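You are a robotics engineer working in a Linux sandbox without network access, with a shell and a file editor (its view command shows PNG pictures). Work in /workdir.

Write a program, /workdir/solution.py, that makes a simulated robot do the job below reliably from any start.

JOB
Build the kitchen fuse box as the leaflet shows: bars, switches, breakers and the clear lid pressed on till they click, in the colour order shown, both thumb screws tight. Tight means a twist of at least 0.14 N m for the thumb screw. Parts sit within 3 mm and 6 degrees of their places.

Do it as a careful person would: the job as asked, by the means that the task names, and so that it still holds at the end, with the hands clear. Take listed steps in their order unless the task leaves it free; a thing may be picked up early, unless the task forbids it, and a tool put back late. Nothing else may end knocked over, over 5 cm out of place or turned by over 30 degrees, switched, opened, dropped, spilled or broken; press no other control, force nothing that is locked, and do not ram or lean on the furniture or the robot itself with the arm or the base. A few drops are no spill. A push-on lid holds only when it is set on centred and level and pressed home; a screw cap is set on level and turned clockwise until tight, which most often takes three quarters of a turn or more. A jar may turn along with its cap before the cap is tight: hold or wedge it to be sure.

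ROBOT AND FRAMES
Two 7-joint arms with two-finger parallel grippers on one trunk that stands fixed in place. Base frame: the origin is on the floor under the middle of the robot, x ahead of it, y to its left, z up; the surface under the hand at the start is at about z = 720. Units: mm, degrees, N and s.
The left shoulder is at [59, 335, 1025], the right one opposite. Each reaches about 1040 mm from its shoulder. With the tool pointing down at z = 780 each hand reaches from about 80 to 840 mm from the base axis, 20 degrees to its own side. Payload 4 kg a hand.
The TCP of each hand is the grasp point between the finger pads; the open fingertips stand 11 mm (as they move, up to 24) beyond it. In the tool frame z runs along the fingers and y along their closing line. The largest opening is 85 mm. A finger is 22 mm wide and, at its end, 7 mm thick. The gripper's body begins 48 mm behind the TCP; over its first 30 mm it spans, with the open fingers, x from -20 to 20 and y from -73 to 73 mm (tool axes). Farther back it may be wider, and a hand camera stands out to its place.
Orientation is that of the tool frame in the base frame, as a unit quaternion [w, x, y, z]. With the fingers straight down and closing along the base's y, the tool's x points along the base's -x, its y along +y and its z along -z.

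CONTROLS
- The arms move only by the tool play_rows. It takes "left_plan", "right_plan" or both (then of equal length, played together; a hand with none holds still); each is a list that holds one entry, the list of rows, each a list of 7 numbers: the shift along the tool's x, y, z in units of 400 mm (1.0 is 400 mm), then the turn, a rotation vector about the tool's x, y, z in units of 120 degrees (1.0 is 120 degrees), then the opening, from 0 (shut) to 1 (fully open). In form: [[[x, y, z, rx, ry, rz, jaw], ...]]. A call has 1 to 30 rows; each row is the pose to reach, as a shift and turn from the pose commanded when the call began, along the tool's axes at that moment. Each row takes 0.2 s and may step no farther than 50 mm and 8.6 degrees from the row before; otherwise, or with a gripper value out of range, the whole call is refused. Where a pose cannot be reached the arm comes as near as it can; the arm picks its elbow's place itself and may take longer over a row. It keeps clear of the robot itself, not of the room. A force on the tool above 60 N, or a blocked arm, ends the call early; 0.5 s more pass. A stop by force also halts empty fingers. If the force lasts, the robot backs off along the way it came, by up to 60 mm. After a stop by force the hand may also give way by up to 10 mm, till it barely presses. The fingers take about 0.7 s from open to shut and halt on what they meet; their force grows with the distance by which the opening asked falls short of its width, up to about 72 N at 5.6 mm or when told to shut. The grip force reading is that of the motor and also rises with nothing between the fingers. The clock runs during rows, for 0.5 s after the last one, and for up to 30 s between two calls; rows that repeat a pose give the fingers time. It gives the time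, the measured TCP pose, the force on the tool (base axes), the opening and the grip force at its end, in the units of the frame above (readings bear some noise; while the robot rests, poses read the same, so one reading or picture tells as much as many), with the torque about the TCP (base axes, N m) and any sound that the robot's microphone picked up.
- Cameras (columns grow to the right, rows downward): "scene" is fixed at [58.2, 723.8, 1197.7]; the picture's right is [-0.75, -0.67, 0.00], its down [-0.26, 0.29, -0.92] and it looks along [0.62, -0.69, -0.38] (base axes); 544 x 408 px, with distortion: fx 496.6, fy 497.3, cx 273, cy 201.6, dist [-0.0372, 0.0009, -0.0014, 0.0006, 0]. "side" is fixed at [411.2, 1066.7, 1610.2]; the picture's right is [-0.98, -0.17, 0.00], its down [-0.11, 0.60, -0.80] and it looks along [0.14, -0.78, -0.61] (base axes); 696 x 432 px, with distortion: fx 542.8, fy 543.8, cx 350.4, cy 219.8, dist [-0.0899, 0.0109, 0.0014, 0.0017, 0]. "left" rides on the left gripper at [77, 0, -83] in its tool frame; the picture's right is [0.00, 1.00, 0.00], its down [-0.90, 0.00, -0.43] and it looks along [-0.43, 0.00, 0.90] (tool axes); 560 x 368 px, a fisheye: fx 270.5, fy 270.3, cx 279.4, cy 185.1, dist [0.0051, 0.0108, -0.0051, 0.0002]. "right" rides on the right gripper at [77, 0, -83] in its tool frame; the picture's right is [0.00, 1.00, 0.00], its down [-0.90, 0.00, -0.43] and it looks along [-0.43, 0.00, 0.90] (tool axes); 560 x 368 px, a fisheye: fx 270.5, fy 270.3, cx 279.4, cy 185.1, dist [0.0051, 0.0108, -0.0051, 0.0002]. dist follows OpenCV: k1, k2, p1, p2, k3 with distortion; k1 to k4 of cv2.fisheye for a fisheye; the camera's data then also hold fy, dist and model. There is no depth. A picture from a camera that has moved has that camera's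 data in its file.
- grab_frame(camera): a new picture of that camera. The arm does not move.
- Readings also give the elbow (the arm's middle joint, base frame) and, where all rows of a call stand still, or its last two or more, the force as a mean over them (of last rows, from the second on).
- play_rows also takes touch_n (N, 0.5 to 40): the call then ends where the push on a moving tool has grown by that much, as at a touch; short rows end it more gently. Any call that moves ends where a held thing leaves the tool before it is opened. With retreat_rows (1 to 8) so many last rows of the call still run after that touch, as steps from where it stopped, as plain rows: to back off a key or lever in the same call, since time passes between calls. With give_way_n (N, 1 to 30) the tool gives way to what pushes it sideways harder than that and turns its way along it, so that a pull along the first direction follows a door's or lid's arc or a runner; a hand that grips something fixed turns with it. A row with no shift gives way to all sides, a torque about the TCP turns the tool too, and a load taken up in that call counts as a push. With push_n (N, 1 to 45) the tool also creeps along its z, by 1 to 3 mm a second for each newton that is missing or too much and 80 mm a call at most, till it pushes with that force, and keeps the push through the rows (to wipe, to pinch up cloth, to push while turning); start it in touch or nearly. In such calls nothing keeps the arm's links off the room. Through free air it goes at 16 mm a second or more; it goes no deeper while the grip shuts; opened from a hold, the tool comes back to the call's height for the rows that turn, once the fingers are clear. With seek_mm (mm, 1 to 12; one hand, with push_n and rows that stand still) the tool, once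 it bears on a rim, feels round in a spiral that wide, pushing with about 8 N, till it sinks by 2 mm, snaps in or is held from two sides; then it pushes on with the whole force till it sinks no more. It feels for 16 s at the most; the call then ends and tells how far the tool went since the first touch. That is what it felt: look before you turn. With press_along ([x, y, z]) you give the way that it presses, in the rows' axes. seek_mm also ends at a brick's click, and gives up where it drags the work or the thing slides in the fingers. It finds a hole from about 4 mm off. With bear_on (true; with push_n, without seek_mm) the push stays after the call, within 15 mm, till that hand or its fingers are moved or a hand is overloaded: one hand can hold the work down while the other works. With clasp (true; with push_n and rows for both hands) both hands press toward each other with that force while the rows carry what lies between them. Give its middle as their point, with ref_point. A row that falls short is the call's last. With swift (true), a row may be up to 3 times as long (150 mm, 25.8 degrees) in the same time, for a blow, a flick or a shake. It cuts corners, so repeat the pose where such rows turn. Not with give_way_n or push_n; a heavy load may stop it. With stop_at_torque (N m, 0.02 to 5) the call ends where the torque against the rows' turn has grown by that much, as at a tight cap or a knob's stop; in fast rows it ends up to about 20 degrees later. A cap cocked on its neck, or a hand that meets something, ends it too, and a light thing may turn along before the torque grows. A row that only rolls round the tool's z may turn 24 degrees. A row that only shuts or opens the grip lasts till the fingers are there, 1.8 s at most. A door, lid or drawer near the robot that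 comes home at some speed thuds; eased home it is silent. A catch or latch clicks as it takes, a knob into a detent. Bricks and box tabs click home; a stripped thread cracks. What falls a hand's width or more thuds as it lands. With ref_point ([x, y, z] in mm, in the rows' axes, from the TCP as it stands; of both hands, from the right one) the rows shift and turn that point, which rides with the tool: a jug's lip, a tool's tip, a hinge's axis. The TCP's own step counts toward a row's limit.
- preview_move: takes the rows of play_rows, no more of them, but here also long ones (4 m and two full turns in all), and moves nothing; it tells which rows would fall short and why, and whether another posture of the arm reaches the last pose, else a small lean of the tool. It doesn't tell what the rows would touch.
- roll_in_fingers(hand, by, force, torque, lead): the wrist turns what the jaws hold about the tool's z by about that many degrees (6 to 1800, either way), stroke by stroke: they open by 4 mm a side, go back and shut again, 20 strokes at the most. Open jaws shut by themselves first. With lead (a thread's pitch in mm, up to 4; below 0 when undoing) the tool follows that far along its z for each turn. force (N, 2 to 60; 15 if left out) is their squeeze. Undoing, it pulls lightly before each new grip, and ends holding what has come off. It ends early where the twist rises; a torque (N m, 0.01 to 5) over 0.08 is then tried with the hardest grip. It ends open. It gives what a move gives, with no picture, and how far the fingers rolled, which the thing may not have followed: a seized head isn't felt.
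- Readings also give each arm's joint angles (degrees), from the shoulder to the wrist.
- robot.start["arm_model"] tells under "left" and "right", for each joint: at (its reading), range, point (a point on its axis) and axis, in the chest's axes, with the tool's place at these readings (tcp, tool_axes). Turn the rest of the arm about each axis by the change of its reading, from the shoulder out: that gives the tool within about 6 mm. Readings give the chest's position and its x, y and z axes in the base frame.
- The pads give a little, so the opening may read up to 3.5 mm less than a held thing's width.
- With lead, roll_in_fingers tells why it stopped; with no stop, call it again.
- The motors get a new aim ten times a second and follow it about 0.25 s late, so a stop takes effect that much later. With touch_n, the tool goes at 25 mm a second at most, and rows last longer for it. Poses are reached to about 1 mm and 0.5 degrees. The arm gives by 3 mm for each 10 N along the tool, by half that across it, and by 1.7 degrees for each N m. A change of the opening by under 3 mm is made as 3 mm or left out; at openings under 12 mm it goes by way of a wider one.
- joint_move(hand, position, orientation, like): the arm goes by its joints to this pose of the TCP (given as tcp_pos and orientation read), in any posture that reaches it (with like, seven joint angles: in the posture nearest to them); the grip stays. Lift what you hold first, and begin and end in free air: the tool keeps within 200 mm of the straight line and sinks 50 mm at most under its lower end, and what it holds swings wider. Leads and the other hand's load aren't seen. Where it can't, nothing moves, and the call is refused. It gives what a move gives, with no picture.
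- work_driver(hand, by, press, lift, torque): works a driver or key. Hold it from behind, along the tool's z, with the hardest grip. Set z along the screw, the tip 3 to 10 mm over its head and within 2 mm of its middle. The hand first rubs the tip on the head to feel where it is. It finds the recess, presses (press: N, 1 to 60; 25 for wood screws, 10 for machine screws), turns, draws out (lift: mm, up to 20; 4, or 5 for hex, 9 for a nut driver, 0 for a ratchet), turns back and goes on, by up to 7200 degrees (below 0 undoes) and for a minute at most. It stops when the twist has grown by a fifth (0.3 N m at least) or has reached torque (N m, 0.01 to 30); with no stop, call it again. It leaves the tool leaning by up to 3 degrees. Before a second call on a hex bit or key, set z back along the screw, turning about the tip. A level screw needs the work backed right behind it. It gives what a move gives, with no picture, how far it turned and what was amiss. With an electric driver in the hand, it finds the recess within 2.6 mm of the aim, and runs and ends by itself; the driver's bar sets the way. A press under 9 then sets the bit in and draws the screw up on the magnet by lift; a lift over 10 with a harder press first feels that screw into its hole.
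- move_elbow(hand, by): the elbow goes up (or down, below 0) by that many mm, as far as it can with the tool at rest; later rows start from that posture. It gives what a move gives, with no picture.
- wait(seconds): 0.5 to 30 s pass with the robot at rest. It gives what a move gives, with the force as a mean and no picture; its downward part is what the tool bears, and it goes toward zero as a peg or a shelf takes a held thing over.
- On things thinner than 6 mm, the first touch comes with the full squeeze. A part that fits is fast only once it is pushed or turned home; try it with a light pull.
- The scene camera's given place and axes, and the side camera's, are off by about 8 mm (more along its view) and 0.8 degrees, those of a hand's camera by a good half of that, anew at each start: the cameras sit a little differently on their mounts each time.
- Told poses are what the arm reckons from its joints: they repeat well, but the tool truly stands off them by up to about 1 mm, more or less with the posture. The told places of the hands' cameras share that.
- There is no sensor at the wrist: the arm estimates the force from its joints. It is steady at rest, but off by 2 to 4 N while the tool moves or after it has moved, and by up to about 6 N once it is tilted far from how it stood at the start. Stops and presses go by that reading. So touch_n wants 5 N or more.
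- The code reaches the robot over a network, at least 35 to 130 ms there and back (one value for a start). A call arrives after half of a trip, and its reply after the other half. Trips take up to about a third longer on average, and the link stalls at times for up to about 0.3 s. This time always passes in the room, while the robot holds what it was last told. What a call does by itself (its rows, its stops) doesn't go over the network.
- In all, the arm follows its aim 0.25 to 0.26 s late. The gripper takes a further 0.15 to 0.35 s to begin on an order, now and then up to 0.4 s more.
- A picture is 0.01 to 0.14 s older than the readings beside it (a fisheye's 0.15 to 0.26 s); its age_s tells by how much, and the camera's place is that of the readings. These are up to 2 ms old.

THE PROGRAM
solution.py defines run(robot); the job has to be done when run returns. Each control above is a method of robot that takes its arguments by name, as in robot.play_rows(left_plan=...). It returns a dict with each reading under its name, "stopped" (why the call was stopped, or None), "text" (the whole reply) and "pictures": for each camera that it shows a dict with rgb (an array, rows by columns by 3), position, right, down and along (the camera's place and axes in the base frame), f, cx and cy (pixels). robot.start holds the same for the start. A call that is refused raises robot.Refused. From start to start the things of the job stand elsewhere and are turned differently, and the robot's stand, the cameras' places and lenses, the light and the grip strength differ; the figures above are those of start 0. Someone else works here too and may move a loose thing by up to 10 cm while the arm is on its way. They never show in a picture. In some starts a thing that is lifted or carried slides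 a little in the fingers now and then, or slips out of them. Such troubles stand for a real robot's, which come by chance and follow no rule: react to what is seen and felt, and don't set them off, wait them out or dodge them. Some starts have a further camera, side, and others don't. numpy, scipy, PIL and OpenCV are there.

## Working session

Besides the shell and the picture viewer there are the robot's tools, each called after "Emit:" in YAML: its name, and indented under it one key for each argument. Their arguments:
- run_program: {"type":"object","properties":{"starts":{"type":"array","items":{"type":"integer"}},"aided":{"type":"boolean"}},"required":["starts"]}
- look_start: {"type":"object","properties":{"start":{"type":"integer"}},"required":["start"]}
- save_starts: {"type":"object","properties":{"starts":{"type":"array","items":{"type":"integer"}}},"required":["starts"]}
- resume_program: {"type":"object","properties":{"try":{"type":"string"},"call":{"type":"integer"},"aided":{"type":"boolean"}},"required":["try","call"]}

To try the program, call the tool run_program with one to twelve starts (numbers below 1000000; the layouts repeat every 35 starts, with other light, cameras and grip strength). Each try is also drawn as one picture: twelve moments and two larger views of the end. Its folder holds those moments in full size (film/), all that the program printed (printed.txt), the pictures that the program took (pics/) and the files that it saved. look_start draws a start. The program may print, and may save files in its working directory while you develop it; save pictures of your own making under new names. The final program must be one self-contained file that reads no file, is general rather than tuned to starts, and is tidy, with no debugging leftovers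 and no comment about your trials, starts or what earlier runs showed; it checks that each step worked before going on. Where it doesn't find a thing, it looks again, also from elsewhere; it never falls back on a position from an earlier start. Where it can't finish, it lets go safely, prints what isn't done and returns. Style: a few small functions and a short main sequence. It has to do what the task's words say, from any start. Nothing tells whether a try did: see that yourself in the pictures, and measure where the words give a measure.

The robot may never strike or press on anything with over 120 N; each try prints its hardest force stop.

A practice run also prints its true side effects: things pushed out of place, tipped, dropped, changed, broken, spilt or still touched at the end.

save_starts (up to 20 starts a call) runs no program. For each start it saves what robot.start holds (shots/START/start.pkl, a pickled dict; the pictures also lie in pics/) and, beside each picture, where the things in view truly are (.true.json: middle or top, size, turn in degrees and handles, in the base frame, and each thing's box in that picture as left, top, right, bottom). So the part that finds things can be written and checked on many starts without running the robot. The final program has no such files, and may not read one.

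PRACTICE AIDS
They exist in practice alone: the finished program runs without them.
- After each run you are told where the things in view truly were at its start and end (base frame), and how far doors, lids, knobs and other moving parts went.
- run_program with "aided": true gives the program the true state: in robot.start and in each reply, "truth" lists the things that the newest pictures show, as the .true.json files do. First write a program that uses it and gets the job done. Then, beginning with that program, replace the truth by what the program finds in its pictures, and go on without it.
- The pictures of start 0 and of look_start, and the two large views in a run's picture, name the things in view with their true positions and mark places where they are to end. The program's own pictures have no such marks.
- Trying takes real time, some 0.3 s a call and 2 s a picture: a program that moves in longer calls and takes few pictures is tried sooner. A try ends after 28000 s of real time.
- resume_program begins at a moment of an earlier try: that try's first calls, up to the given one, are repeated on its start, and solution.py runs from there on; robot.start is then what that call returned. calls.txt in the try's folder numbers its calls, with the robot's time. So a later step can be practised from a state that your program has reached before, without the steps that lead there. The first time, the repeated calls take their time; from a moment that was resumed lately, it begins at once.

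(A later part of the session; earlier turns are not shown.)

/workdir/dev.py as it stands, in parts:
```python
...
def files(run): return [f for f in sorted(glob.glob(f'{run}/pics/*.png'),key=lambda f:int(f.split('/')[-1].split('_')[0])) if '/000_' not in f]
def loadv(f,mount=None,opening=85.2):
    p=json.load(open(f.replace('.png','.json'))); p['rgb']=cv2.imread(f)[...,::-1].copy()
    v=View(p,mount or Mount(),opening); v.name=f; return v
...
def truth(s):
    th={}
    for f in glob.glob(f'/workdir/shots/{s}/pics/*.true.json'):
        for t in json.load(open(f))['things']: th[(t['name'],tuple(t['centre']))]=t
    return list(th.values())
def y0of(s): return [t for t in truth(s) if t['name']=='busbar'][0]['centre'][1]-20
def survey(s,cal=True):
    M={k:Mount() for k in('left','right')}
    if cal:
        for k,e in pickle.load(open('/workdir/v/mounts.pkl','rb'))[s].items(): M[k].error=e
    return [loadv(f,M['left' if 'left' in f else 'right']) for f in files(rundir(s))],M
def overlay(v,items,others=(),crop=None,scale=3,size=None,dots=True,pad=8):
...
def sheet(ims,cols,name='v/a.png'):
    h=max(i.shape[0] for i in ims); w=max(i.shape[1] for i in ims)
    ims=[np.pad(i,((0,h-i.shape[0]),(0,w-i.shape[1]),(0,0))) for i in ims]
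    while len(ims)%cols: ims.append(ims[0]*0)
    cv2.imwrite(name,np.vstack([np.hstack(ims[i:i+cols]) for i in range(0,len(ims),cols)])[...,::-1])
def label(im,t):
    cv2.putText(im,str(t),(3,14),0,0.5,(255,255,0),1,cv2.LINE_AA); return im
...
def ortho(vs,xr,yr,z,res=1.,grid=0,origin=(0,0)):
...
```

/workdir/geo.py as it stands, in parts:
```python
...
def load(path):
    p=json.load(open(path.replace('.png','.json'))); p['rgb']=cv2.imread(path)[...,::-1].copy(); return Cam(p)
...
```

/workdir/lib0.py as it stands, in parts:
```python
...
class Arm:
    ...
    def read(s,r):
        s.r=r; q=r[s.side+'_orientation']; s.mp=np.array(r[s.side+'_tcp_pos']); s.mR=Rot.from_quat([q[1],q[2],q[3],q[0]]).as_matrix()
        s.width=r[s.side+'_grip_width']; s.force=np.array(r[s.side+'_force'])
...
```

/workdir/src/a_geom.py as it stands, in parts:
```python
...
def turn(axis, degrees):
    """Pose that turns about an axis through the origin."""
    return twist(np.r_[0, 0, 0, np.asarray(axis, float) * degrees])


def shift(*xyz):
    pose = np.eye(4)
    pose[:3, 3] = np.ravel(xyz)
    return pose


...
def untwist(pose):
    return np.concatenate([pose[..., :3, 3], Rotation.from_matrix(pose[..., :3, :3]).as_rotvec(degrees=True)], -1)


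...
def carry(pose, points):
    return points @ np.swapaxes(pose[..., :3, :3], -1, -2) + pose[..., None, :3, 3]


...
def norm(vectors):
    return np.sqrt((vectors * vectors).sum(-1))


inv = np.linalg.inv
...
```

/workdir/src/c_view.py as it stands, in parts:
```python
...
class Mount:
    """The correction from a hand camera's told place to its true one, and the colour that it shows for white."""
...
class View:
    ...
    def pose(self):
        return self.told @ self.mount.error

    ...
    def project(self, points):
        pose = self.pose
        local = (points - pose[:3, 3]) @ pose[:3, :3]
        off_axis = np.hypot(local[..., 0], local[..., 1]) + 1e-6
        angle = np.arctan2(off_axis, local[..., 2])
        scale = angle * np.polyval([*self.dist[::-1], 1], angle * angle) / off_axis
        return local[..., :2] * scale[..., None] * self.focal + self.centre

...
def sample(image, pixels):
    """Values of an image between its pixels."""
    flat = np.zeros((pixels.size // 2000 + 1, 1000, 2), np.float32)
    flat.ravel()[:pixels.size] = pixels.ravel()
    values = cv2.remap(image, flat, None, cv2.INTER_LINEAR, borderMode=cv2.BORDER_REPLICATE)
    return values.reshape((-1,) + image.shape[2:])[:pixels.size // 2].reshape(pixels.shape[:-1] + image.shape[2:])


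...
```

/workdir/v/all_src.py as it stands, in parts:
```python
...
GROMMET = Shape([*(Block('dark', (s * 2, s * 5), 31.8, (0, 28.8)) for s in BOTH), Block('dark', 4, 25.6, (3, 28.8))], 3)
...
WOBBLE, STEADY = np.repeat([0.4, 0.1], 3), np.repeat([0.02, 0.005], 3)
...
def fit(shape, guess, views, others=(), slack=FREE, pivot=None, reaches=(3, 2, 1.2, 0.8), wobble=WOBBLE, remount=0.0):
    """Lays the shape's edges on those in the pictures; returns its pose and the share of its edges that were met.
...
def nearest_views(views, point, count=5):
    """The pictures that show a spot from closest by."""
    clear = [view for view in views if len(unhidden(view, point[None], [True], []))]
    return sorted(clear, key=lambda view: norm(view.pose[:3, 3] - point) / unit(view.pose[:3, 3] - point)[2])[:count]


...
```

```bash
cd /workdir; cat exp_common.py
```

```text
import pickle, time, os
np.set_printoptions(precision=2,suppress=True,linewidth=200)
def extra(r): return ' | '.join(l for l in r['text'].split('\n') if not l.startswith(('t:','left_','right_','chest','left joints allow','right joints allow')) and l.strip())
class Logged:
    def __init__(s, robot):
        s.robot=robot; s.start=robot.start; s.Refused=robot.Refused; s.log=[]; s.n=0; s.t=0
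    def __getattr__(s, name):
        f=getattr(s.robot,name)
        def call(**kw):
            s.n+=1; r=f(**kw); s.t=r.get('t',s.t); s.last=r
            s.log.append((s.n,name,kw,{k:v for k,v in r.items() if k!='pictures'},{c:{k:v for k,v in p.items() if k!='rgb'} for c,p in r.get('pictures',{}).items()}))
            return r
        return call
    def save(s): pickle.dump(s.log,open('log.pkl','wb'))
def ori(yaw=0,tilt=0,tdir=0): return turn(Z,tdir)@turn(Y,-tilt)@turn(Z,yaw-tdir)@DOWN
def at(p,R): return shift(p)@R
def lookat(p,d,R): return at(np.array(p)-R[:3,:3]@(CAMERA[:3,2]*d+CAMERA[:3,3]),R)
def thing(r,name): return [t for t in r['truth'] if t['name']==name]
def say(a,tag,*more): print(f'[{a.robot.n} t{a.robot.t:.0f}]',tag,a.pose[:3,3].round(1),'F',a.force.round(1),'M',a.torque,'w',a.width,extra(a.robot.last)[:150].replace('the commanded pose now',''),*more)
def run(robot):
    robot=Logged(robot)
    try: experiment(robot)
    finally: robot.save()
def calibrate(arms,y0):
    views=[]
    for a in arms:
        c=np.array([707,y0,745.]); way=np.degrees(np.arctan2(*(c-a.kinematics.shoulder)[1::-1]))
        for yaw,tilt,dd in ((0,25,0),(-90,25,0),(-150,10,0),(90,25,0),(20,55,0)):
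            T=lookat(c,270,ori(way+yaw,tilt,way+dd))
            a.swing(T); a.move(still=1); views.append(a.look())
        a.swing(at((450,330*(1 if a.side=='left' else -1),1000),ori(0,10)))
    box=shift(707,y0,732)
    for re in((10,7,5,3,2),(4,3,2,1.2,.8),(2,1.2,.8,.8)):
        box,q=fit(BASE,box,views,slack=(5,5,3,.1,.1,1),reaches=re,remount=1.0)
    print('box',untwist(box),q,[untwist(a.mount.error) for a in arms]); return box
TINY=np.repeat([.02,.005],3)
class S: pass
def pick(a,shape,pose,grasp,opening,lift=110,look=True):
    T=pose@grasp
    a.swing(shift(0,0,max(90,880-T[2,3]))@T); a.move(shift(0,0,55)@T,jaw=opening,still=3)
    v=a.look()
    if look:
        pose,q=fit(shape,pose,[v],slack=(3,3,.7,.3,.3,3),wobble=TINY,reaches=(5,3,2,1.2,.8)); print('  refit',untwist(pose),round(q,2)); T=pose@grasp
    a.move(shift(0,0,20)@T); a.move(T,step=5,touch_n=8); a.move(T,still=1)
    a.move(jaw=0,still=1); say(a,'shut'); held=inv(a.pose)@pose
    a.move(shift(0,0,20)@T,step=5); a.move(shift(0,0,lift)@T,step=25,still=2)
    v=a.look(); h,q=fit(shape,v.tool@held,[v],slack=(1.5,1,1.5,.7,1.5,.7),pivot=v.tool,wobble=TINY); h=inv(v.tool)@h
    print('  inhand vs grasp',untwist(h@inv(held)),round(q,2)); return h
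def servo(a,shape,held,box,seat,hover,others=(),off=(0,0,0),rounds=2):
    for k in range(rounds):
        a.move(shift(np.array(off)+(0,0,hover))@box@seat@inv(held),step=15,still=3)
        v=a.look(); h,q=fit(shape,v.tool@held,[v],slack=(1,.7,1,.5,1,.5),pivot=v.tool,wobble=TINY)
        b,q2=fit(BASE,box,[v],others=[(shape,h),*others],slack=(1.5,1.5,1,.15,.15,.2),wobble=TINY)
        print('  servo: dheld',untwist(inv(v.tool)@h@inv(held)),round(q,2),'dbox',apart(b,box),round(q2,2),'part-seat',apart(h,b@seat),'tool noise',apart(a.pose,v.tool)[:3])
        held,box=inv(v.tool)@h,b
    return held,box
def where(a,held,box,seat): return apart(a.pose@held,box@seat)
def release(a,shape,held,box,seat,opening,others=(),name=None):
    pose=a.pose@held; a.move(jaw=opening,still=1); say(a,'open'); a.move(shift(0,0,15)@a.pose,step=5); a.move(shift(0,0,45)@a.pose,still=3); v=a.look()
    h,q=fit(shape,pose,[v],others=[(BASE,box),*others],slack=(1.5,1.5,2,2,2,2),wobble=TINY); b,q2=fit(BASE,box,[v],others=[(shape,h),*others],slack=(1.5,1.5,1,.15,.15,.2),wobble=TINY)
    print('  final',apart(h,b@seat),round(q,2),[(t['centre'],t['yaw'],t['tilt']) for t in thing(a.robot.last,name)] if 'truth' in a.robot.last else ''); a.move(shift(0,0,60)@a.pose)
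def install(a,shape,pose,grasp,opening,box,seat,hover,others=(),off=(0,0,0),name=None,seek=0,forces=(10,20,30,45),lift=110,look=True):
    print('==',name)
    held=pick(a,shape,pose,grasp,opening,lift,look); a.swing(shift(0,0,lift)@box@seat@inv(held))
    a.move(shift(np.array(off)+(0,0,hover+25))@box@seat@inv(held),step=25)
    held,b=servo(a,shape,held,box,seat,hover,others,off)
    a.move(shift(np.array(off)+(0,0,-3))@b@seat@inv(held),step=3,touch_n=6); say(a,'touch',where(a,held,b,seat))
    down=(a.pose[:3,:3].T@-Z).tolist()
    for f in forces:
        a.move(still=12,push_n=f,press_along=down,**({'seek_mm':seek} if seek else {})); say(a,f'push{f}',where(a,held,b,seat))
        if 'click' in a.text: break
    a.move(still=2); a.look()
    release(a,shape,held,b,seat,opening,others,name); return shape,box@seat
```

```bash
cd /workdir; cat ortho.py; cat summ.py | head -30; python3 -c "
exec(open('dev.py').read())
for t in truth(3): print(t['name'],t['centre'],t.get('yaw'),t.get('tilt'),t.get('size'))
"; cat e4.py
```

```text
from geo import *
from ba import files,fmask
import glob,sys
def rundir(s): return [d for d in glob.glob(f'runs/00[6-9]_start{s}')][0]
def truth(s):
    th={}
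    for f in glob.glob(f'shots/{s}/pics/*.true.json'):
        for t in json.load(open(f))['things']: th[(t['name'],tuple(t['centre']))]=t
    return list(th.values())
def y0of(s): return [t for t in truth(s) if t['name']=='busbar'][0]['centre'][1]-20
def ortho(s,res=1.1):
    y0=y0of(s); cs=[load(f) for f in files(rundir(s))]
    u,v=np.meshgrid(np.arange(0,1000,res),np.arange(0,460,res)); P=np.stack([900-v,y0+510-u,0*u+738],-1)
    best=np.full(u.shape,1e9); out=np.zeros(u.shape+(3,),np.uint8)
    for c in cs:
        m=c.project(P).astype(np.float32); ok=cv2.remap(fmask(c),m[...,0],m[...,1],cv2.INTER_NEAREST)>0
        d=np.linalg.norm(P-c.pos,axis=-1)+(~ok)*1e4; im=cv2.remap(c.rgb,m[...,0],m[...,1],cv2.INTER_CUBIC)
        out[d<best]=im[d<best]; best=np.minimum(best,d)
    cv2.putText(out,str(s),(5,25),0,0.9,(0,255,255),2); return out
if __name__=='__main__':
    ims=[ortho(int(s)) for s in sys.argv[1:]]
    if len(ims)%2: ims.append(ims[0]*0)
    save('v/a.png',np.vstack([np.hstack(ims[i:i+2]) for i in range(0,len(ims),2)]))
import json,glob,pickle,sys
for s in list(range(37))+[70]:
    th={}
    fs=glob.glob(f'shots/{s}/pics/*.true.json')
    if not fs: continue
    for f in fs:
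        for t in json.load(open(f))['things']:
            th[(t['name'],tuple(t['centre']))]=t
    d=pickle.load(open(f'shots/{s}/start.pkl','rb'))
    print('== start',s,list(d['pictures'].keys()),d['left_tcp_pos'],d['right_tcp_pos'],d['chest position'])
    line=[]
    for k,t in sorted(th.items()):
        if t['name'] in('cable grommet','busbar','fuse box cover','blue neutral bar','green earth bar') or not (t['name'].endswith('breaker') or t['name'].endswith('switch') or t['name'].endswith('module')):
            print('   ',t['name'],t['centre'],'yaw',t['yaw'],'tilt',t['tilt'],t['foot_top_z'],{k:v for k,v in t.items() if k not in('name','centre','yaw','tilt','foot_top_z','box','size')})
        else: line.append((t['centre'][0],t['centre'][1],t['name'].split()[0],t['yaw']))
    print('   ',sorted(line))
cable grommet [493.0, 65.0, 725.0] 45.0 90 [32.0, 10.0, 29.0]
cable grommet [540.0, -4.0, 746.0] -90.0 0 [32.0, 10.0, 29.0]
cable grommet [540.0, -68.0, 746.0] -90.0 0 [32.0, 10.0, 29.0]
busbar [592.0, -20.0, 743.0] -90.0 0 [160.0, 32.0, 22.0]
fuse box cover [707.0, 243.0, 749.0] -90.0 0 [250.0, 170.0, 34.0]
blue neutral bar [541.0, -257.0, 739.0] 27.0 90 [56.0, 14.0, 28.0]
green earth bar [539.0, -345.0, 739.0] -2.0 90 [56.0, 14.0, 28.0]
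main switch [755.0, -225.0, 770.0] -90.0 0 [36.0, 82.0, 77.0]
earth leakage switch [642.0, -361.0, 750.0] -74.0 90 [36.0, 82.0, 77.0]
purple breaker [755.0, -415.0, 770.0] -90.0 0 [18.0, 82.0, 77.0]
blue breaker [653.0, -215.0, 770.0] -90.0 0 [18.0, 82.0, 77.0]
black breaker [755.0, -325.0, 770.0] -90.0 0 [18.0, 82.0, 77.0]
black breaker [653.0, -285.0, 770.0] -90.0 0 [18.0, 82.0, 77.0]
orange breaker [653.0, -415.0, 770.0] -90.0 0 [18.0, 82.0, 77.0]
green breaker [755.0, -280.0, 770.0] -90.0 0 [18.0, 82.0, 77.0]
blank module [506.0, -423.0, 737.0] -180.0 102 [18.0, 82.0, 67.0]
def experiment(robot):
    robot.start.setdefault('pictures',{})
    st=pickle.load(open('/workdir/shots/1/start.pkl','rb')); now=dict(robot.start)
    for k in ('arm_model','chest position','chest axes'): now[k]=st[k]
    r=robot.wait(seconds=.5); now.update({k:v for k,v in r.items() if k!='pictures'}); now['pictures']={k:robot.grab_frame(camera=k)['pictures'][k] for k in('left','right')}; robot.start=now
    L,R=Arm(robot,'left'),Arm(robot,'right'); y0=110; a=L
    L.mount.error=twist([-0.17,0.08,-4.28,0.11,-0.11,0.37]); box=shift(707,110,732); c=(COVER,box@shift(0,0,40))
    way=-17; G=lambda yaw,lean=30:turn(Z,yaw)@at((3,0,22.2),ori(0,lean))@shift(0,0,-24.3)
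    base=shift(771.5,214.2,732+40+18.8-17+2.6); z=0
    mz=lambda:round(float(a.torque@a.pose[:3,2]),3)
    P=lambda ang:base@G(way+55-ang)
    a.swing(shift(0,0,60)@P(0),P(55),P(110)); a.move(shift(0,0,20)@P(0),jaw=30); a.move(P(0),step=4,still=1); tight=0
    for k in range(9):
        a.move(jaw=17.3); g=robot.last['left_grasp_force']; ms=[]
        for part in np.linspace(0,110,15)[1:].reshape(2,7):
            a.move(*[P(x) for x in part],still=1); ms.append(mz())
        say(a,f'stroke{k}',g,ms)
        a.move(jaw=30,still=1)
        tight+=ms[1]<-.22
        if tight==2: break
        a.move(*[P(x) for x in np.linspace(110,0,15)[1:]])
    a.move(shift(0,0,30)@a.pose,still=2); a.look()
    T=base@at((0,0,43),ori(way,0)); a.move(shift(0,0,25)@T,T,step=10,still=2); say(a,'upright',apart(a.pose,T)); a.look()
    for tq in (.14,.2,.3,.45,.6,.8,1.0,1.3):
        a.note(robot.roll_in_fingers(hand='left',by=90,force=40,torque=tq,lead=.8)); say(a,f'roll{tq}')
        if 'crack' in a.text: break
    a.move(jaw=36,still=1); a.move(shift(0,0,40)@a.pose,still=2); a.look()
```

View /workdir/start0/pics/000_side.png

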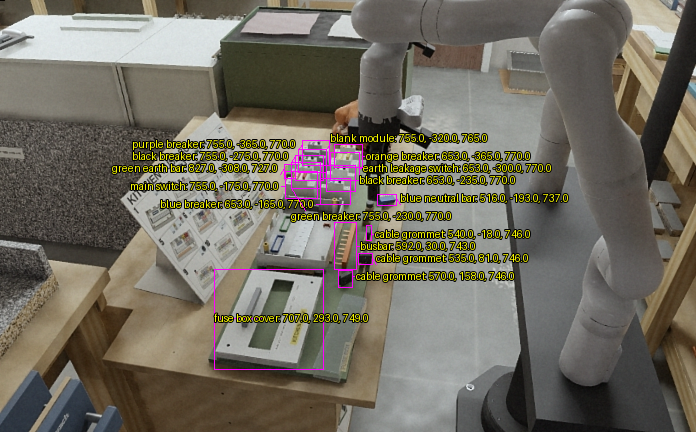

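View /workdir/start0/pics/000_scene.png

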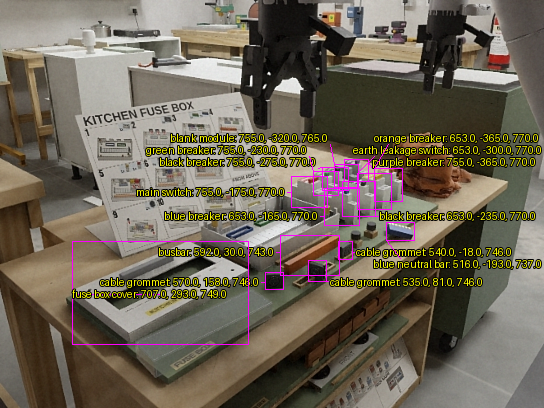

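```bash
cd /workdir; cat > o2.py <<'E'
exec(open('/workdir/dev.py').read())
ims=[]
for s in map(int,sys.argv[1:]):
    vs,M=survey(s); y0=y0of(s)
    ims.append(label(ortho(vs,(-280,260),(-620,520),738,res=1.2,origin=(707,y0)),s))
sheet(ims,2)
E
python3 o2.py 1 2 3 4 5 6
```

```text
(no output)
```

View /workdir/v/a.png

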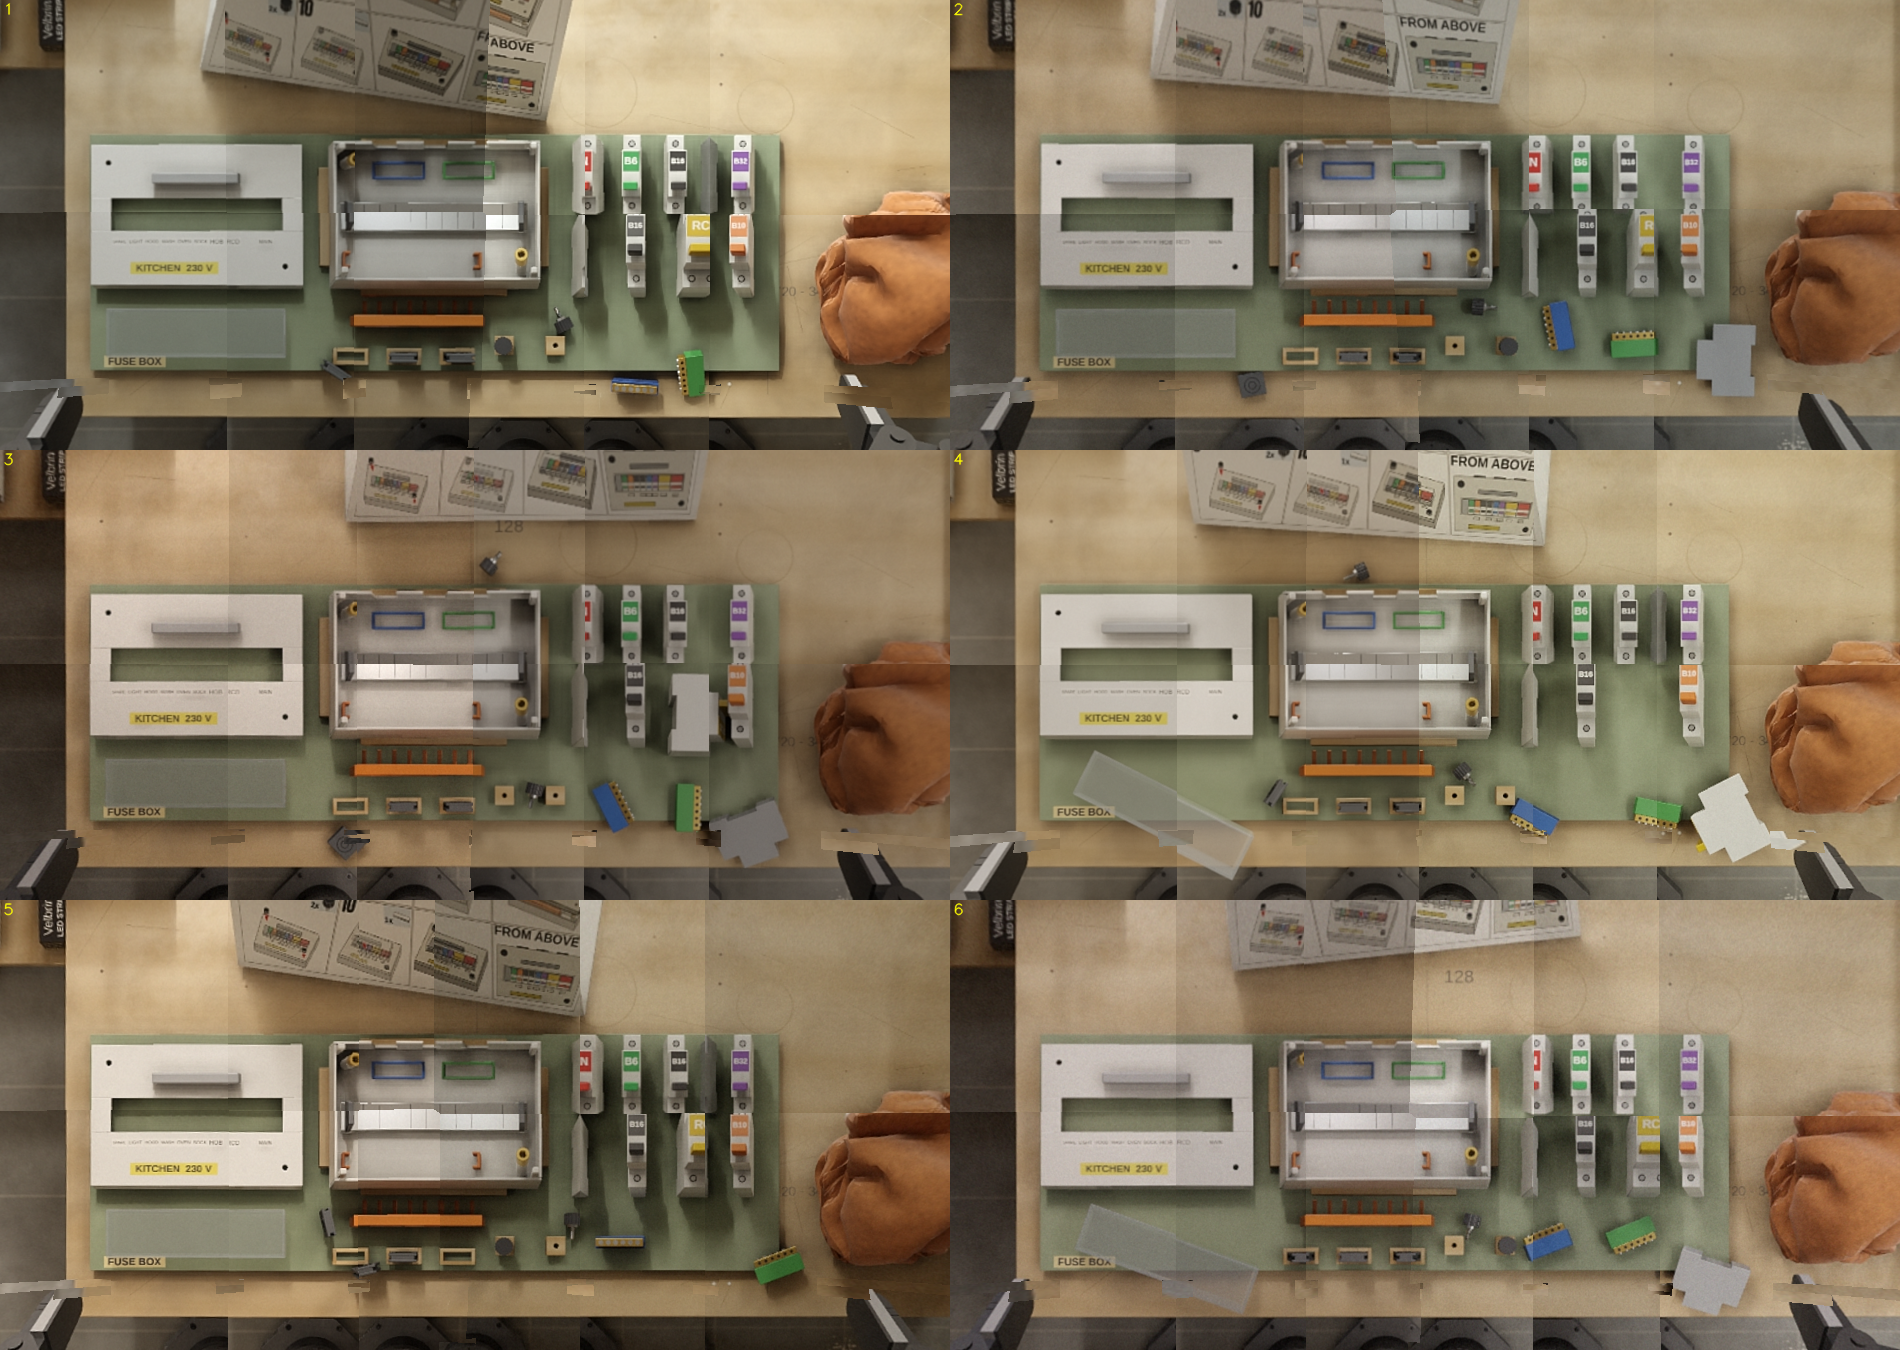

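```bash
cd /workdir; cat > o3.py <<'E'
exec(open('/workdir/dev.py').read())
ims=[]
for s in map(int,sys.argv[1:]):
    vs,M=survey(s)
    for t in truth(s):
        if t['name']=='cable grommet' and (abs(t['yaw']+90)>1 or t['tilt']>1):
            p=np.array(t['centre'],float); row=[]
            for v in nearest_views(vs,p,4):
                c=v.project(p); r=int(26*270/norm(v.pose[:3,3]-p))+2
                im=overlay(v,[(GROMMET,shift(p))],crop=(c[0]-r,c[1]-r,c[0]+r,c[1]+r),size=(150,150),dots=False)
                im=(255*(im/255.*1.6).clip(0,1)**.8).astype(np.uint8)
                row.append(label(im,f"{s} t{t['tilt']}"))
            while len(row)<4: row.append(row[0]*0)
            ims+=row
sheet(ims,12)
E
python3 o3.py 0 1 2 3 4 5 7 8 9 10 11 12 13 14 15 16 17 18 19 20
```

```text
(no output)
```

View /workdir/v/a.png

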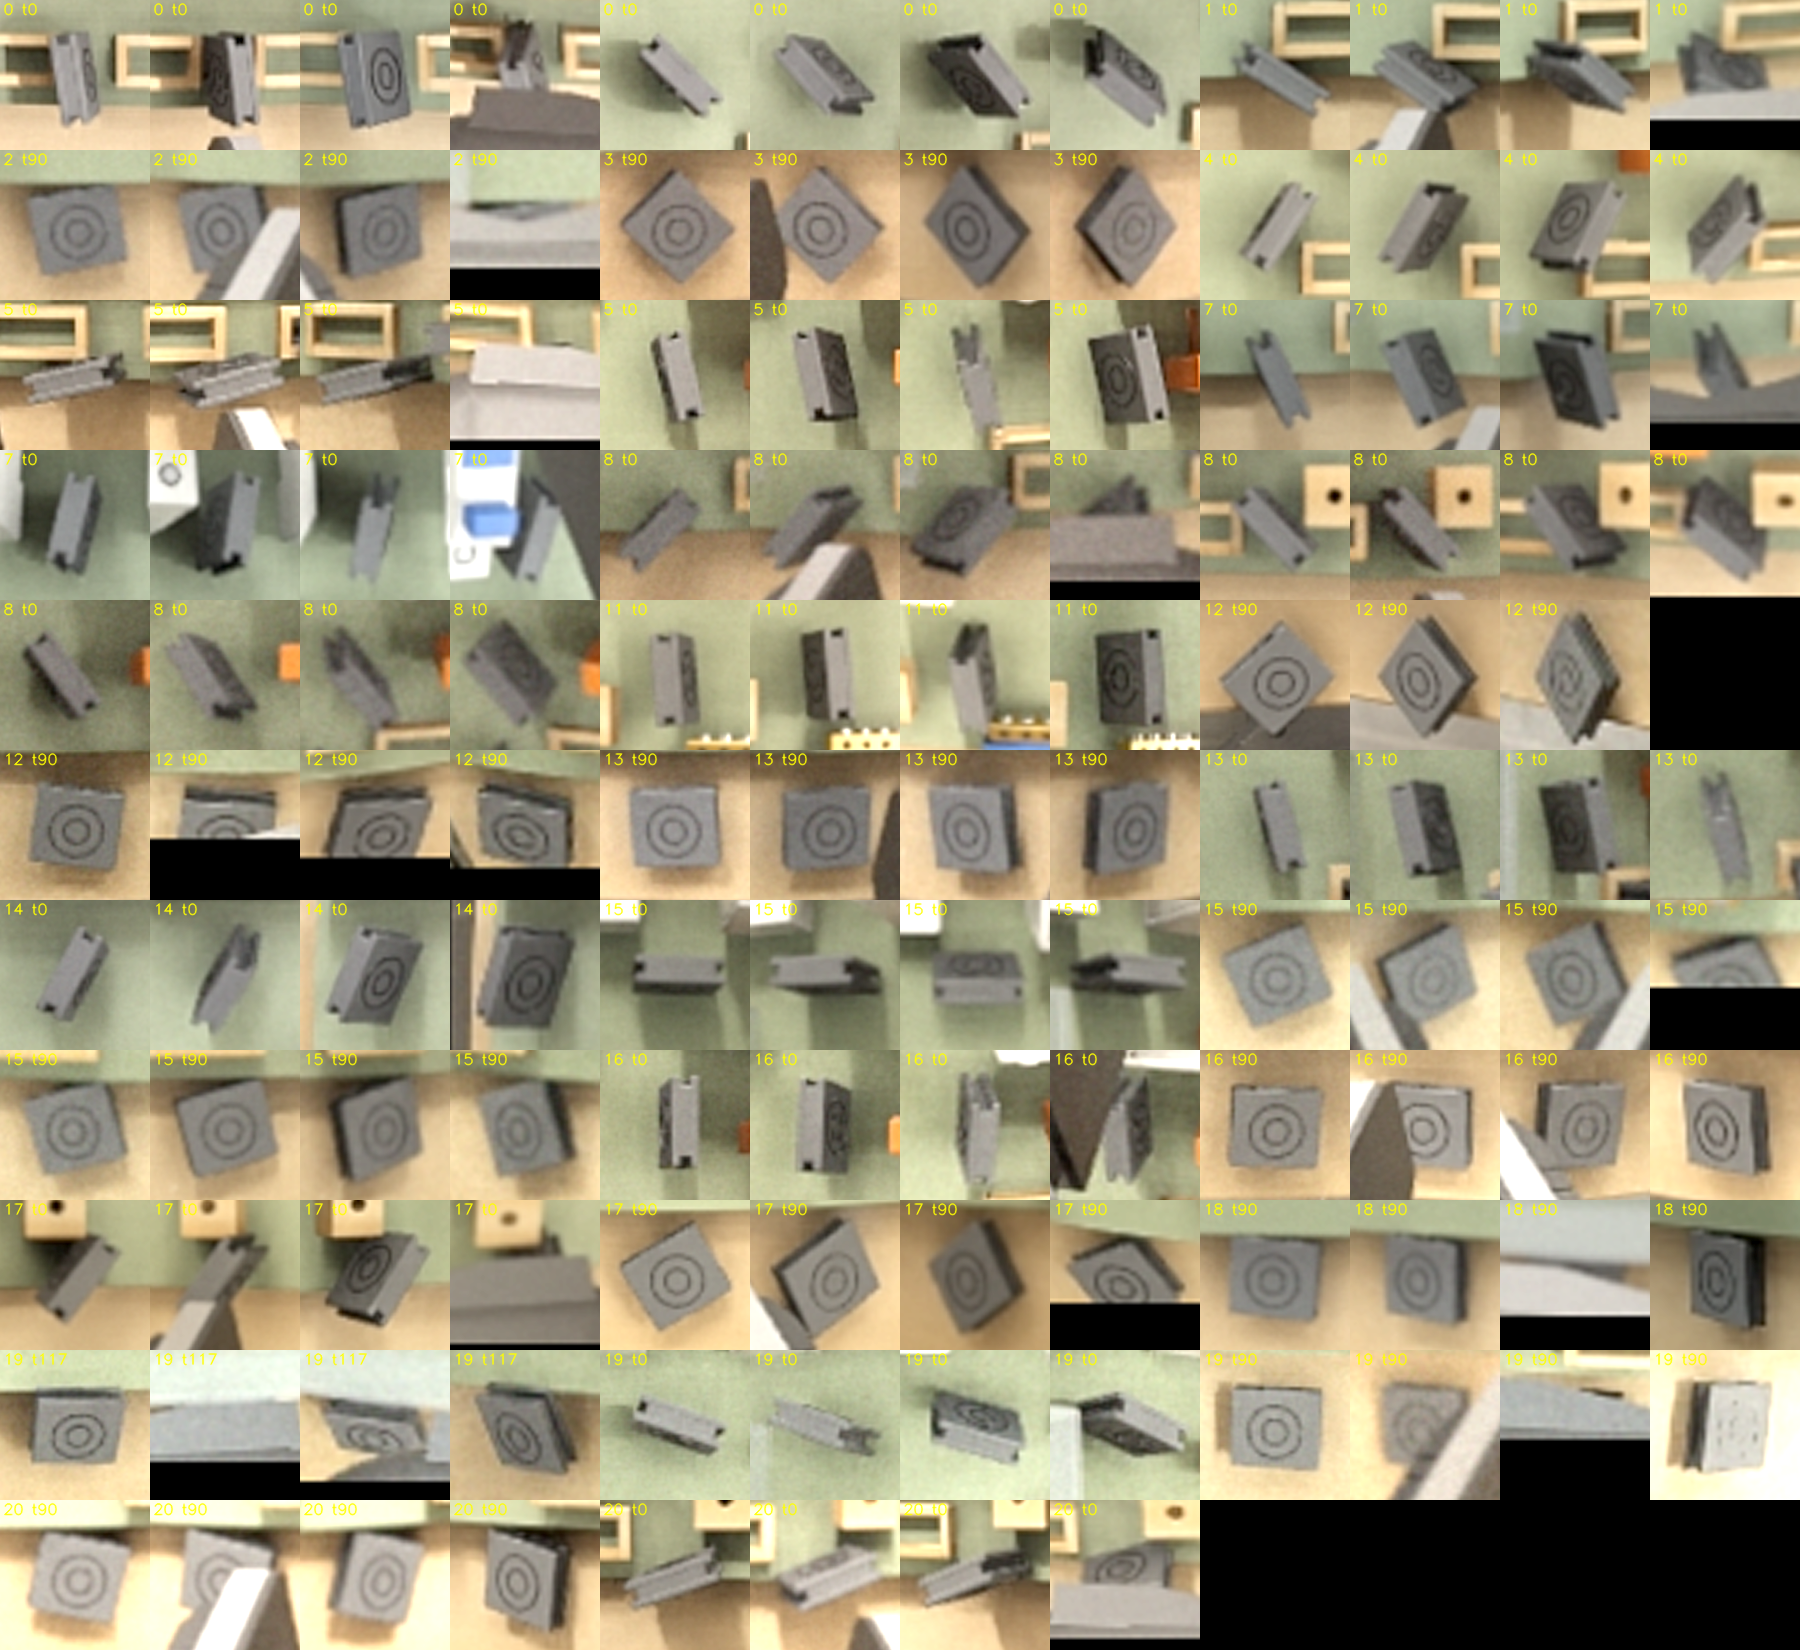

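```bash
cd /workdir; cat > o4.py <<'E'
exec(open('/workdir/dev.py').read())
for s in (0,1,5,20,19):
    for t in truth(s):
        if t['name']=='cable grommet': print(s,{k:v for k,v in t.items() if k not in('name','box')})
vs=[loadv(f) for r in ('011_start0','012_start0') for f in files('runs/'+r) if 'left' in f or 'right' in f]
ims=[]
for p in ((535,81,746),(570,158,746),(540,-18,746)):
    p=np.array(p,float)
    for v in nearest_views(vs,p,6):
        c=v.project(p); r=int(30*270/norm(v.pose[:3,3]-p))+2
        im=overlay(v,[(GROMMET,shift(p))],crop=(c[0]-r,c[1]-r,c[0]+r,c[1]+r),size=(300,300),dots=False)
        ims.append(label((255*(im/255.*1.6).clip(0,1)**.8).astype(np.uint8),int(norm(v.pose[:3,3]-p))))
sheet(ims,6)
E
python3 o4.py
```

```text
0 {'centre': [535.0, 81.0, 746.0], 'size': [32.0, 10.0, 29.0], 'yaw': 8.0, 'tilt': 0, 'foot_top_z': [732.0, 761.0]}
0 {'centre': [570.0, 158.0, 746.0], 'size': [32.0, 10.0, 29.0], 'yaw': -134.0, 'tilt': 0, 'foot_top_z': [732.0, 761.0]}
0 {'centre': [540.0, -18.0, 746.0], 'size': [32.0, 10.0, 29.0], 'yaw': -90.0, 'tilt': 0, 'foot_top_z': [732.0, 761.0]}
1 {'centre': [524.0, 231.0, 746.0], 'size': [32.0, 10.0, 29.0], 'yaw': -123.0, 'tilt': 0, 'foot_top_z': [732.0, 761.0]}
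1 {'centre': [540.0, 146.0, 746.0], 'size': [32.0, 10.0, 29.0], 'yaw': -90.0, 'tilt': 0, 'foot_top_z': [732.0, 761.0]}
1 {'centre': [540.0, 82.0, 746.0], 'size': [32.0, 10.0, 29.0], 'yaw': -90.0, 'tilt': 0, 'foot_top_z': [732.0, 761.0]}
5 {'centre': [525.0, -9.0, 746.0], 'size': [32.0, 10.0, 29.0], 'yaw': 103.0, 'tilt': 0, 'foot_top_z': [732.0, 761.0]}
5 {'centre': [540.0, -54.0, 746.0], 'size': [32.0, 10.0, 29.0], 'yaw': -90.0, 'tilt': 0, 'foot_top_z': [732.0, 761.0]}
5 {'centre': [580.0, 39.0, 746.0], 'size': [32.0, 10.0, 29.0], 'yaw': -166.0, 'tilt': 0, 'foot_top_z': [732.0, 761.0]}
20 {'centre': [503.0, 146.0, 725.0], 'size': [32.0, 10.0, 29.0], 'yaw': -103.0, 'tilt': 90, 'foot_top_z': [720.0, 730.0]}
20 {'centre': [540.0, 46.0, 746.0], 'size': [32.0, 10.0, 29.0], 'yaw': -90.0, 'tilt': 0, 'foot_top_z': [732.0, 761.0]}
20 {'centre': [525.0, -57.0, 746.0], 'size': [32.0, 10.0, 29.0], 'yaw': 110.0, 'tilt': 0, 'foot_top_z': [732.0, 761.0]}
19 {'centre': [509.0, 289.0, 731.0], 'size': [32.0, 10.0, 29.0], 'yaw': 89.0, 'tilt': 117, 'foot_top_z': [720.0, 742.0]}
19 {'centre': [591.0, 157.0, 746.0], 'size': [32.0, 10.0, 29.0], 'yaw': -109.0, 'tilt': 0, 'foot_top_z': [732.0, 761.0]}
19 {'centre': [494.0, 66.0, 725.0], 'size': [32.0, 10.0, 29.0], 'yaw': -92.0, 'tilt': 90, 'foot_top_z': [720.0, 730.0]}
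```

View /workdir/v/a.png

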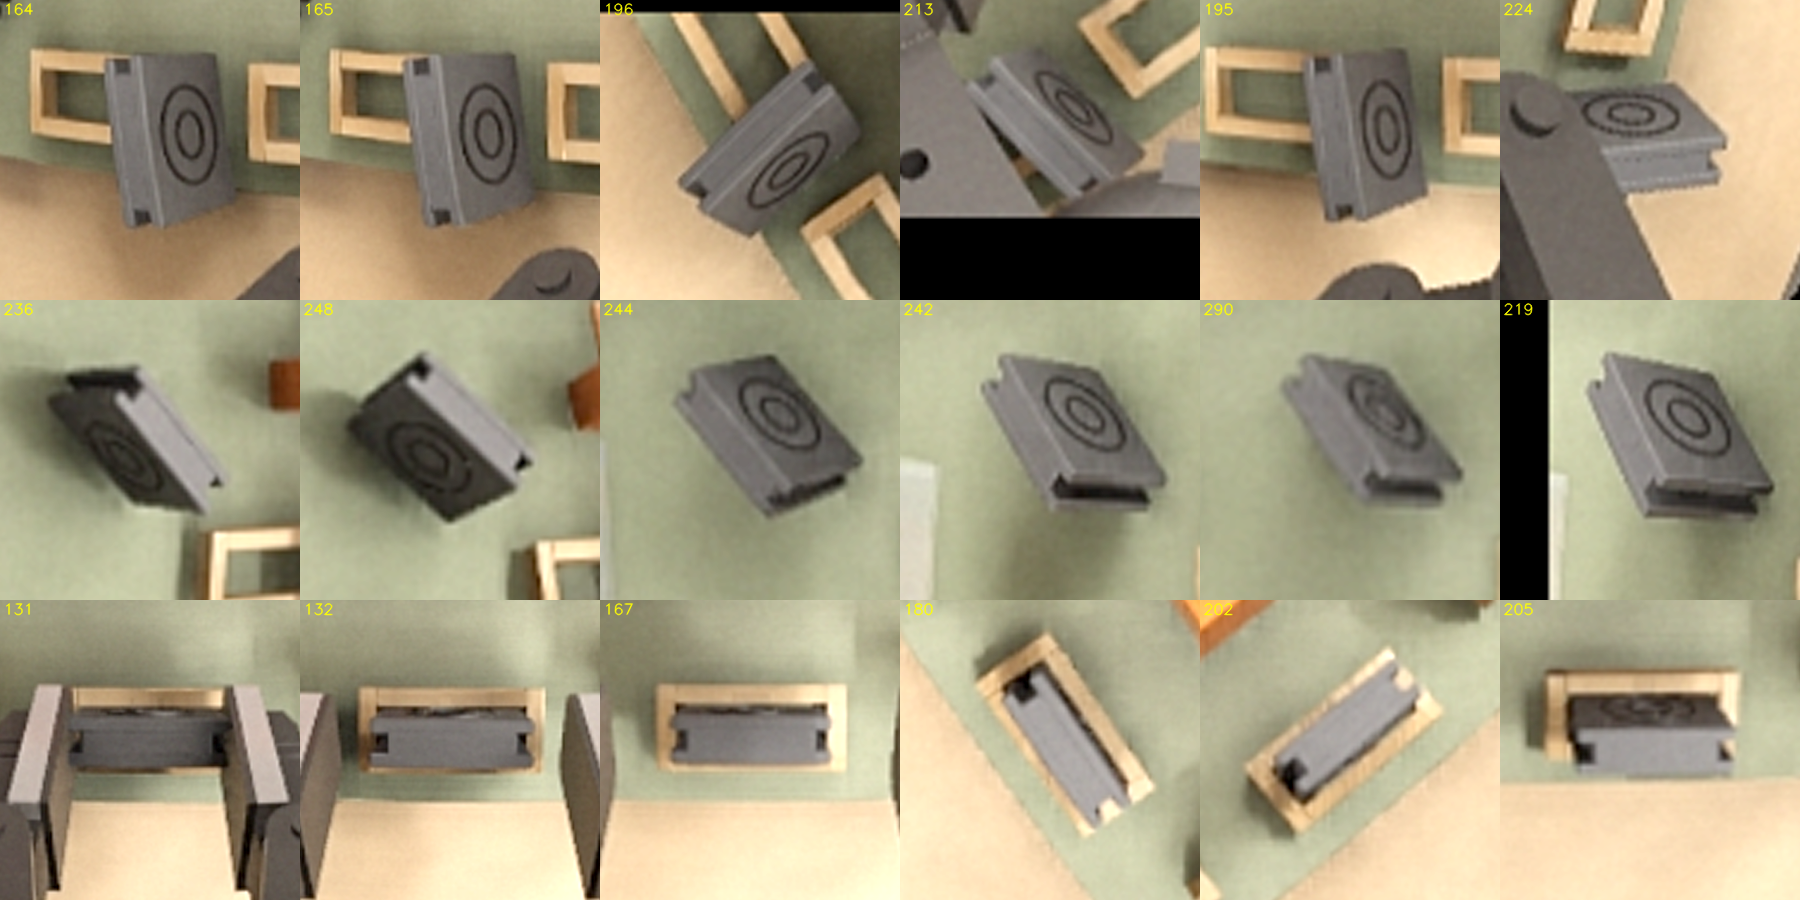

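```bash
cd /workdir; cat > o5.py <<'E'
exec(open('/workdir/dev.py').read())
M={k:Mount() for k in('left','right')}
for k,e in pickle.load(open('/workdir/v/mounts.pkl','rb'))[0].items(): M[k].error=e
vs=[loadv(f,M['left' if 'left' in f else 'right']) for r in ('011_start0','012_start0') for f in files('runs/'+r) if 'left' in f or 'right' in f]
ims=[]
for p,yaw in (((535,81,732),8),((570,158,732),-134)):
    T=shift(p)@turn(Z,yaw+90); V=nearest_views(vs,np.array(p)+14*Z,6)
    T,q=fit(GROMMET,T,V,reaches=(5,3,2,1.2,.8)); print(untwist(T),q)
    for kind in('face','top'):
      for v in V:
        Tv,q=fit(GROMMET,T,[v],slack=(1,1,.3,.1,.1,1),wobble=STEADY)
        s=np.sign(carry(inv(Tv),v.pose[None,:3,3])[0,0])
        u,w=np.meshgrid(np.arange(-20,20,1/7),np.arange(20,-20,-1/7))
        P=np.stack([0*u+5*s,u,w+14.4],-1) if kind=='face' else np.stack([w,u,0*u+28.8],-1)
        im=sample(v.rgb,v.project(carry(Tv,P))); im=(255*(im/255.*1.6).clip(0,1)**.8).astype(np.uint8)
        for d in ((-14.4,0,14.4) if kind=='face' else (-5,-2,2,5)): im[int((20-d)*7),::6]=(255,0,255)
        ims.append(im)
sheet(ims,6)
E
python3 o5.py
```

```text
[535.28  81.68 730.62   1.31  -1.34  98.15] 0.671973228883694
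[570.24 158.11 731.     1.19   1.25 -43.68] 0.6132605594690123
```

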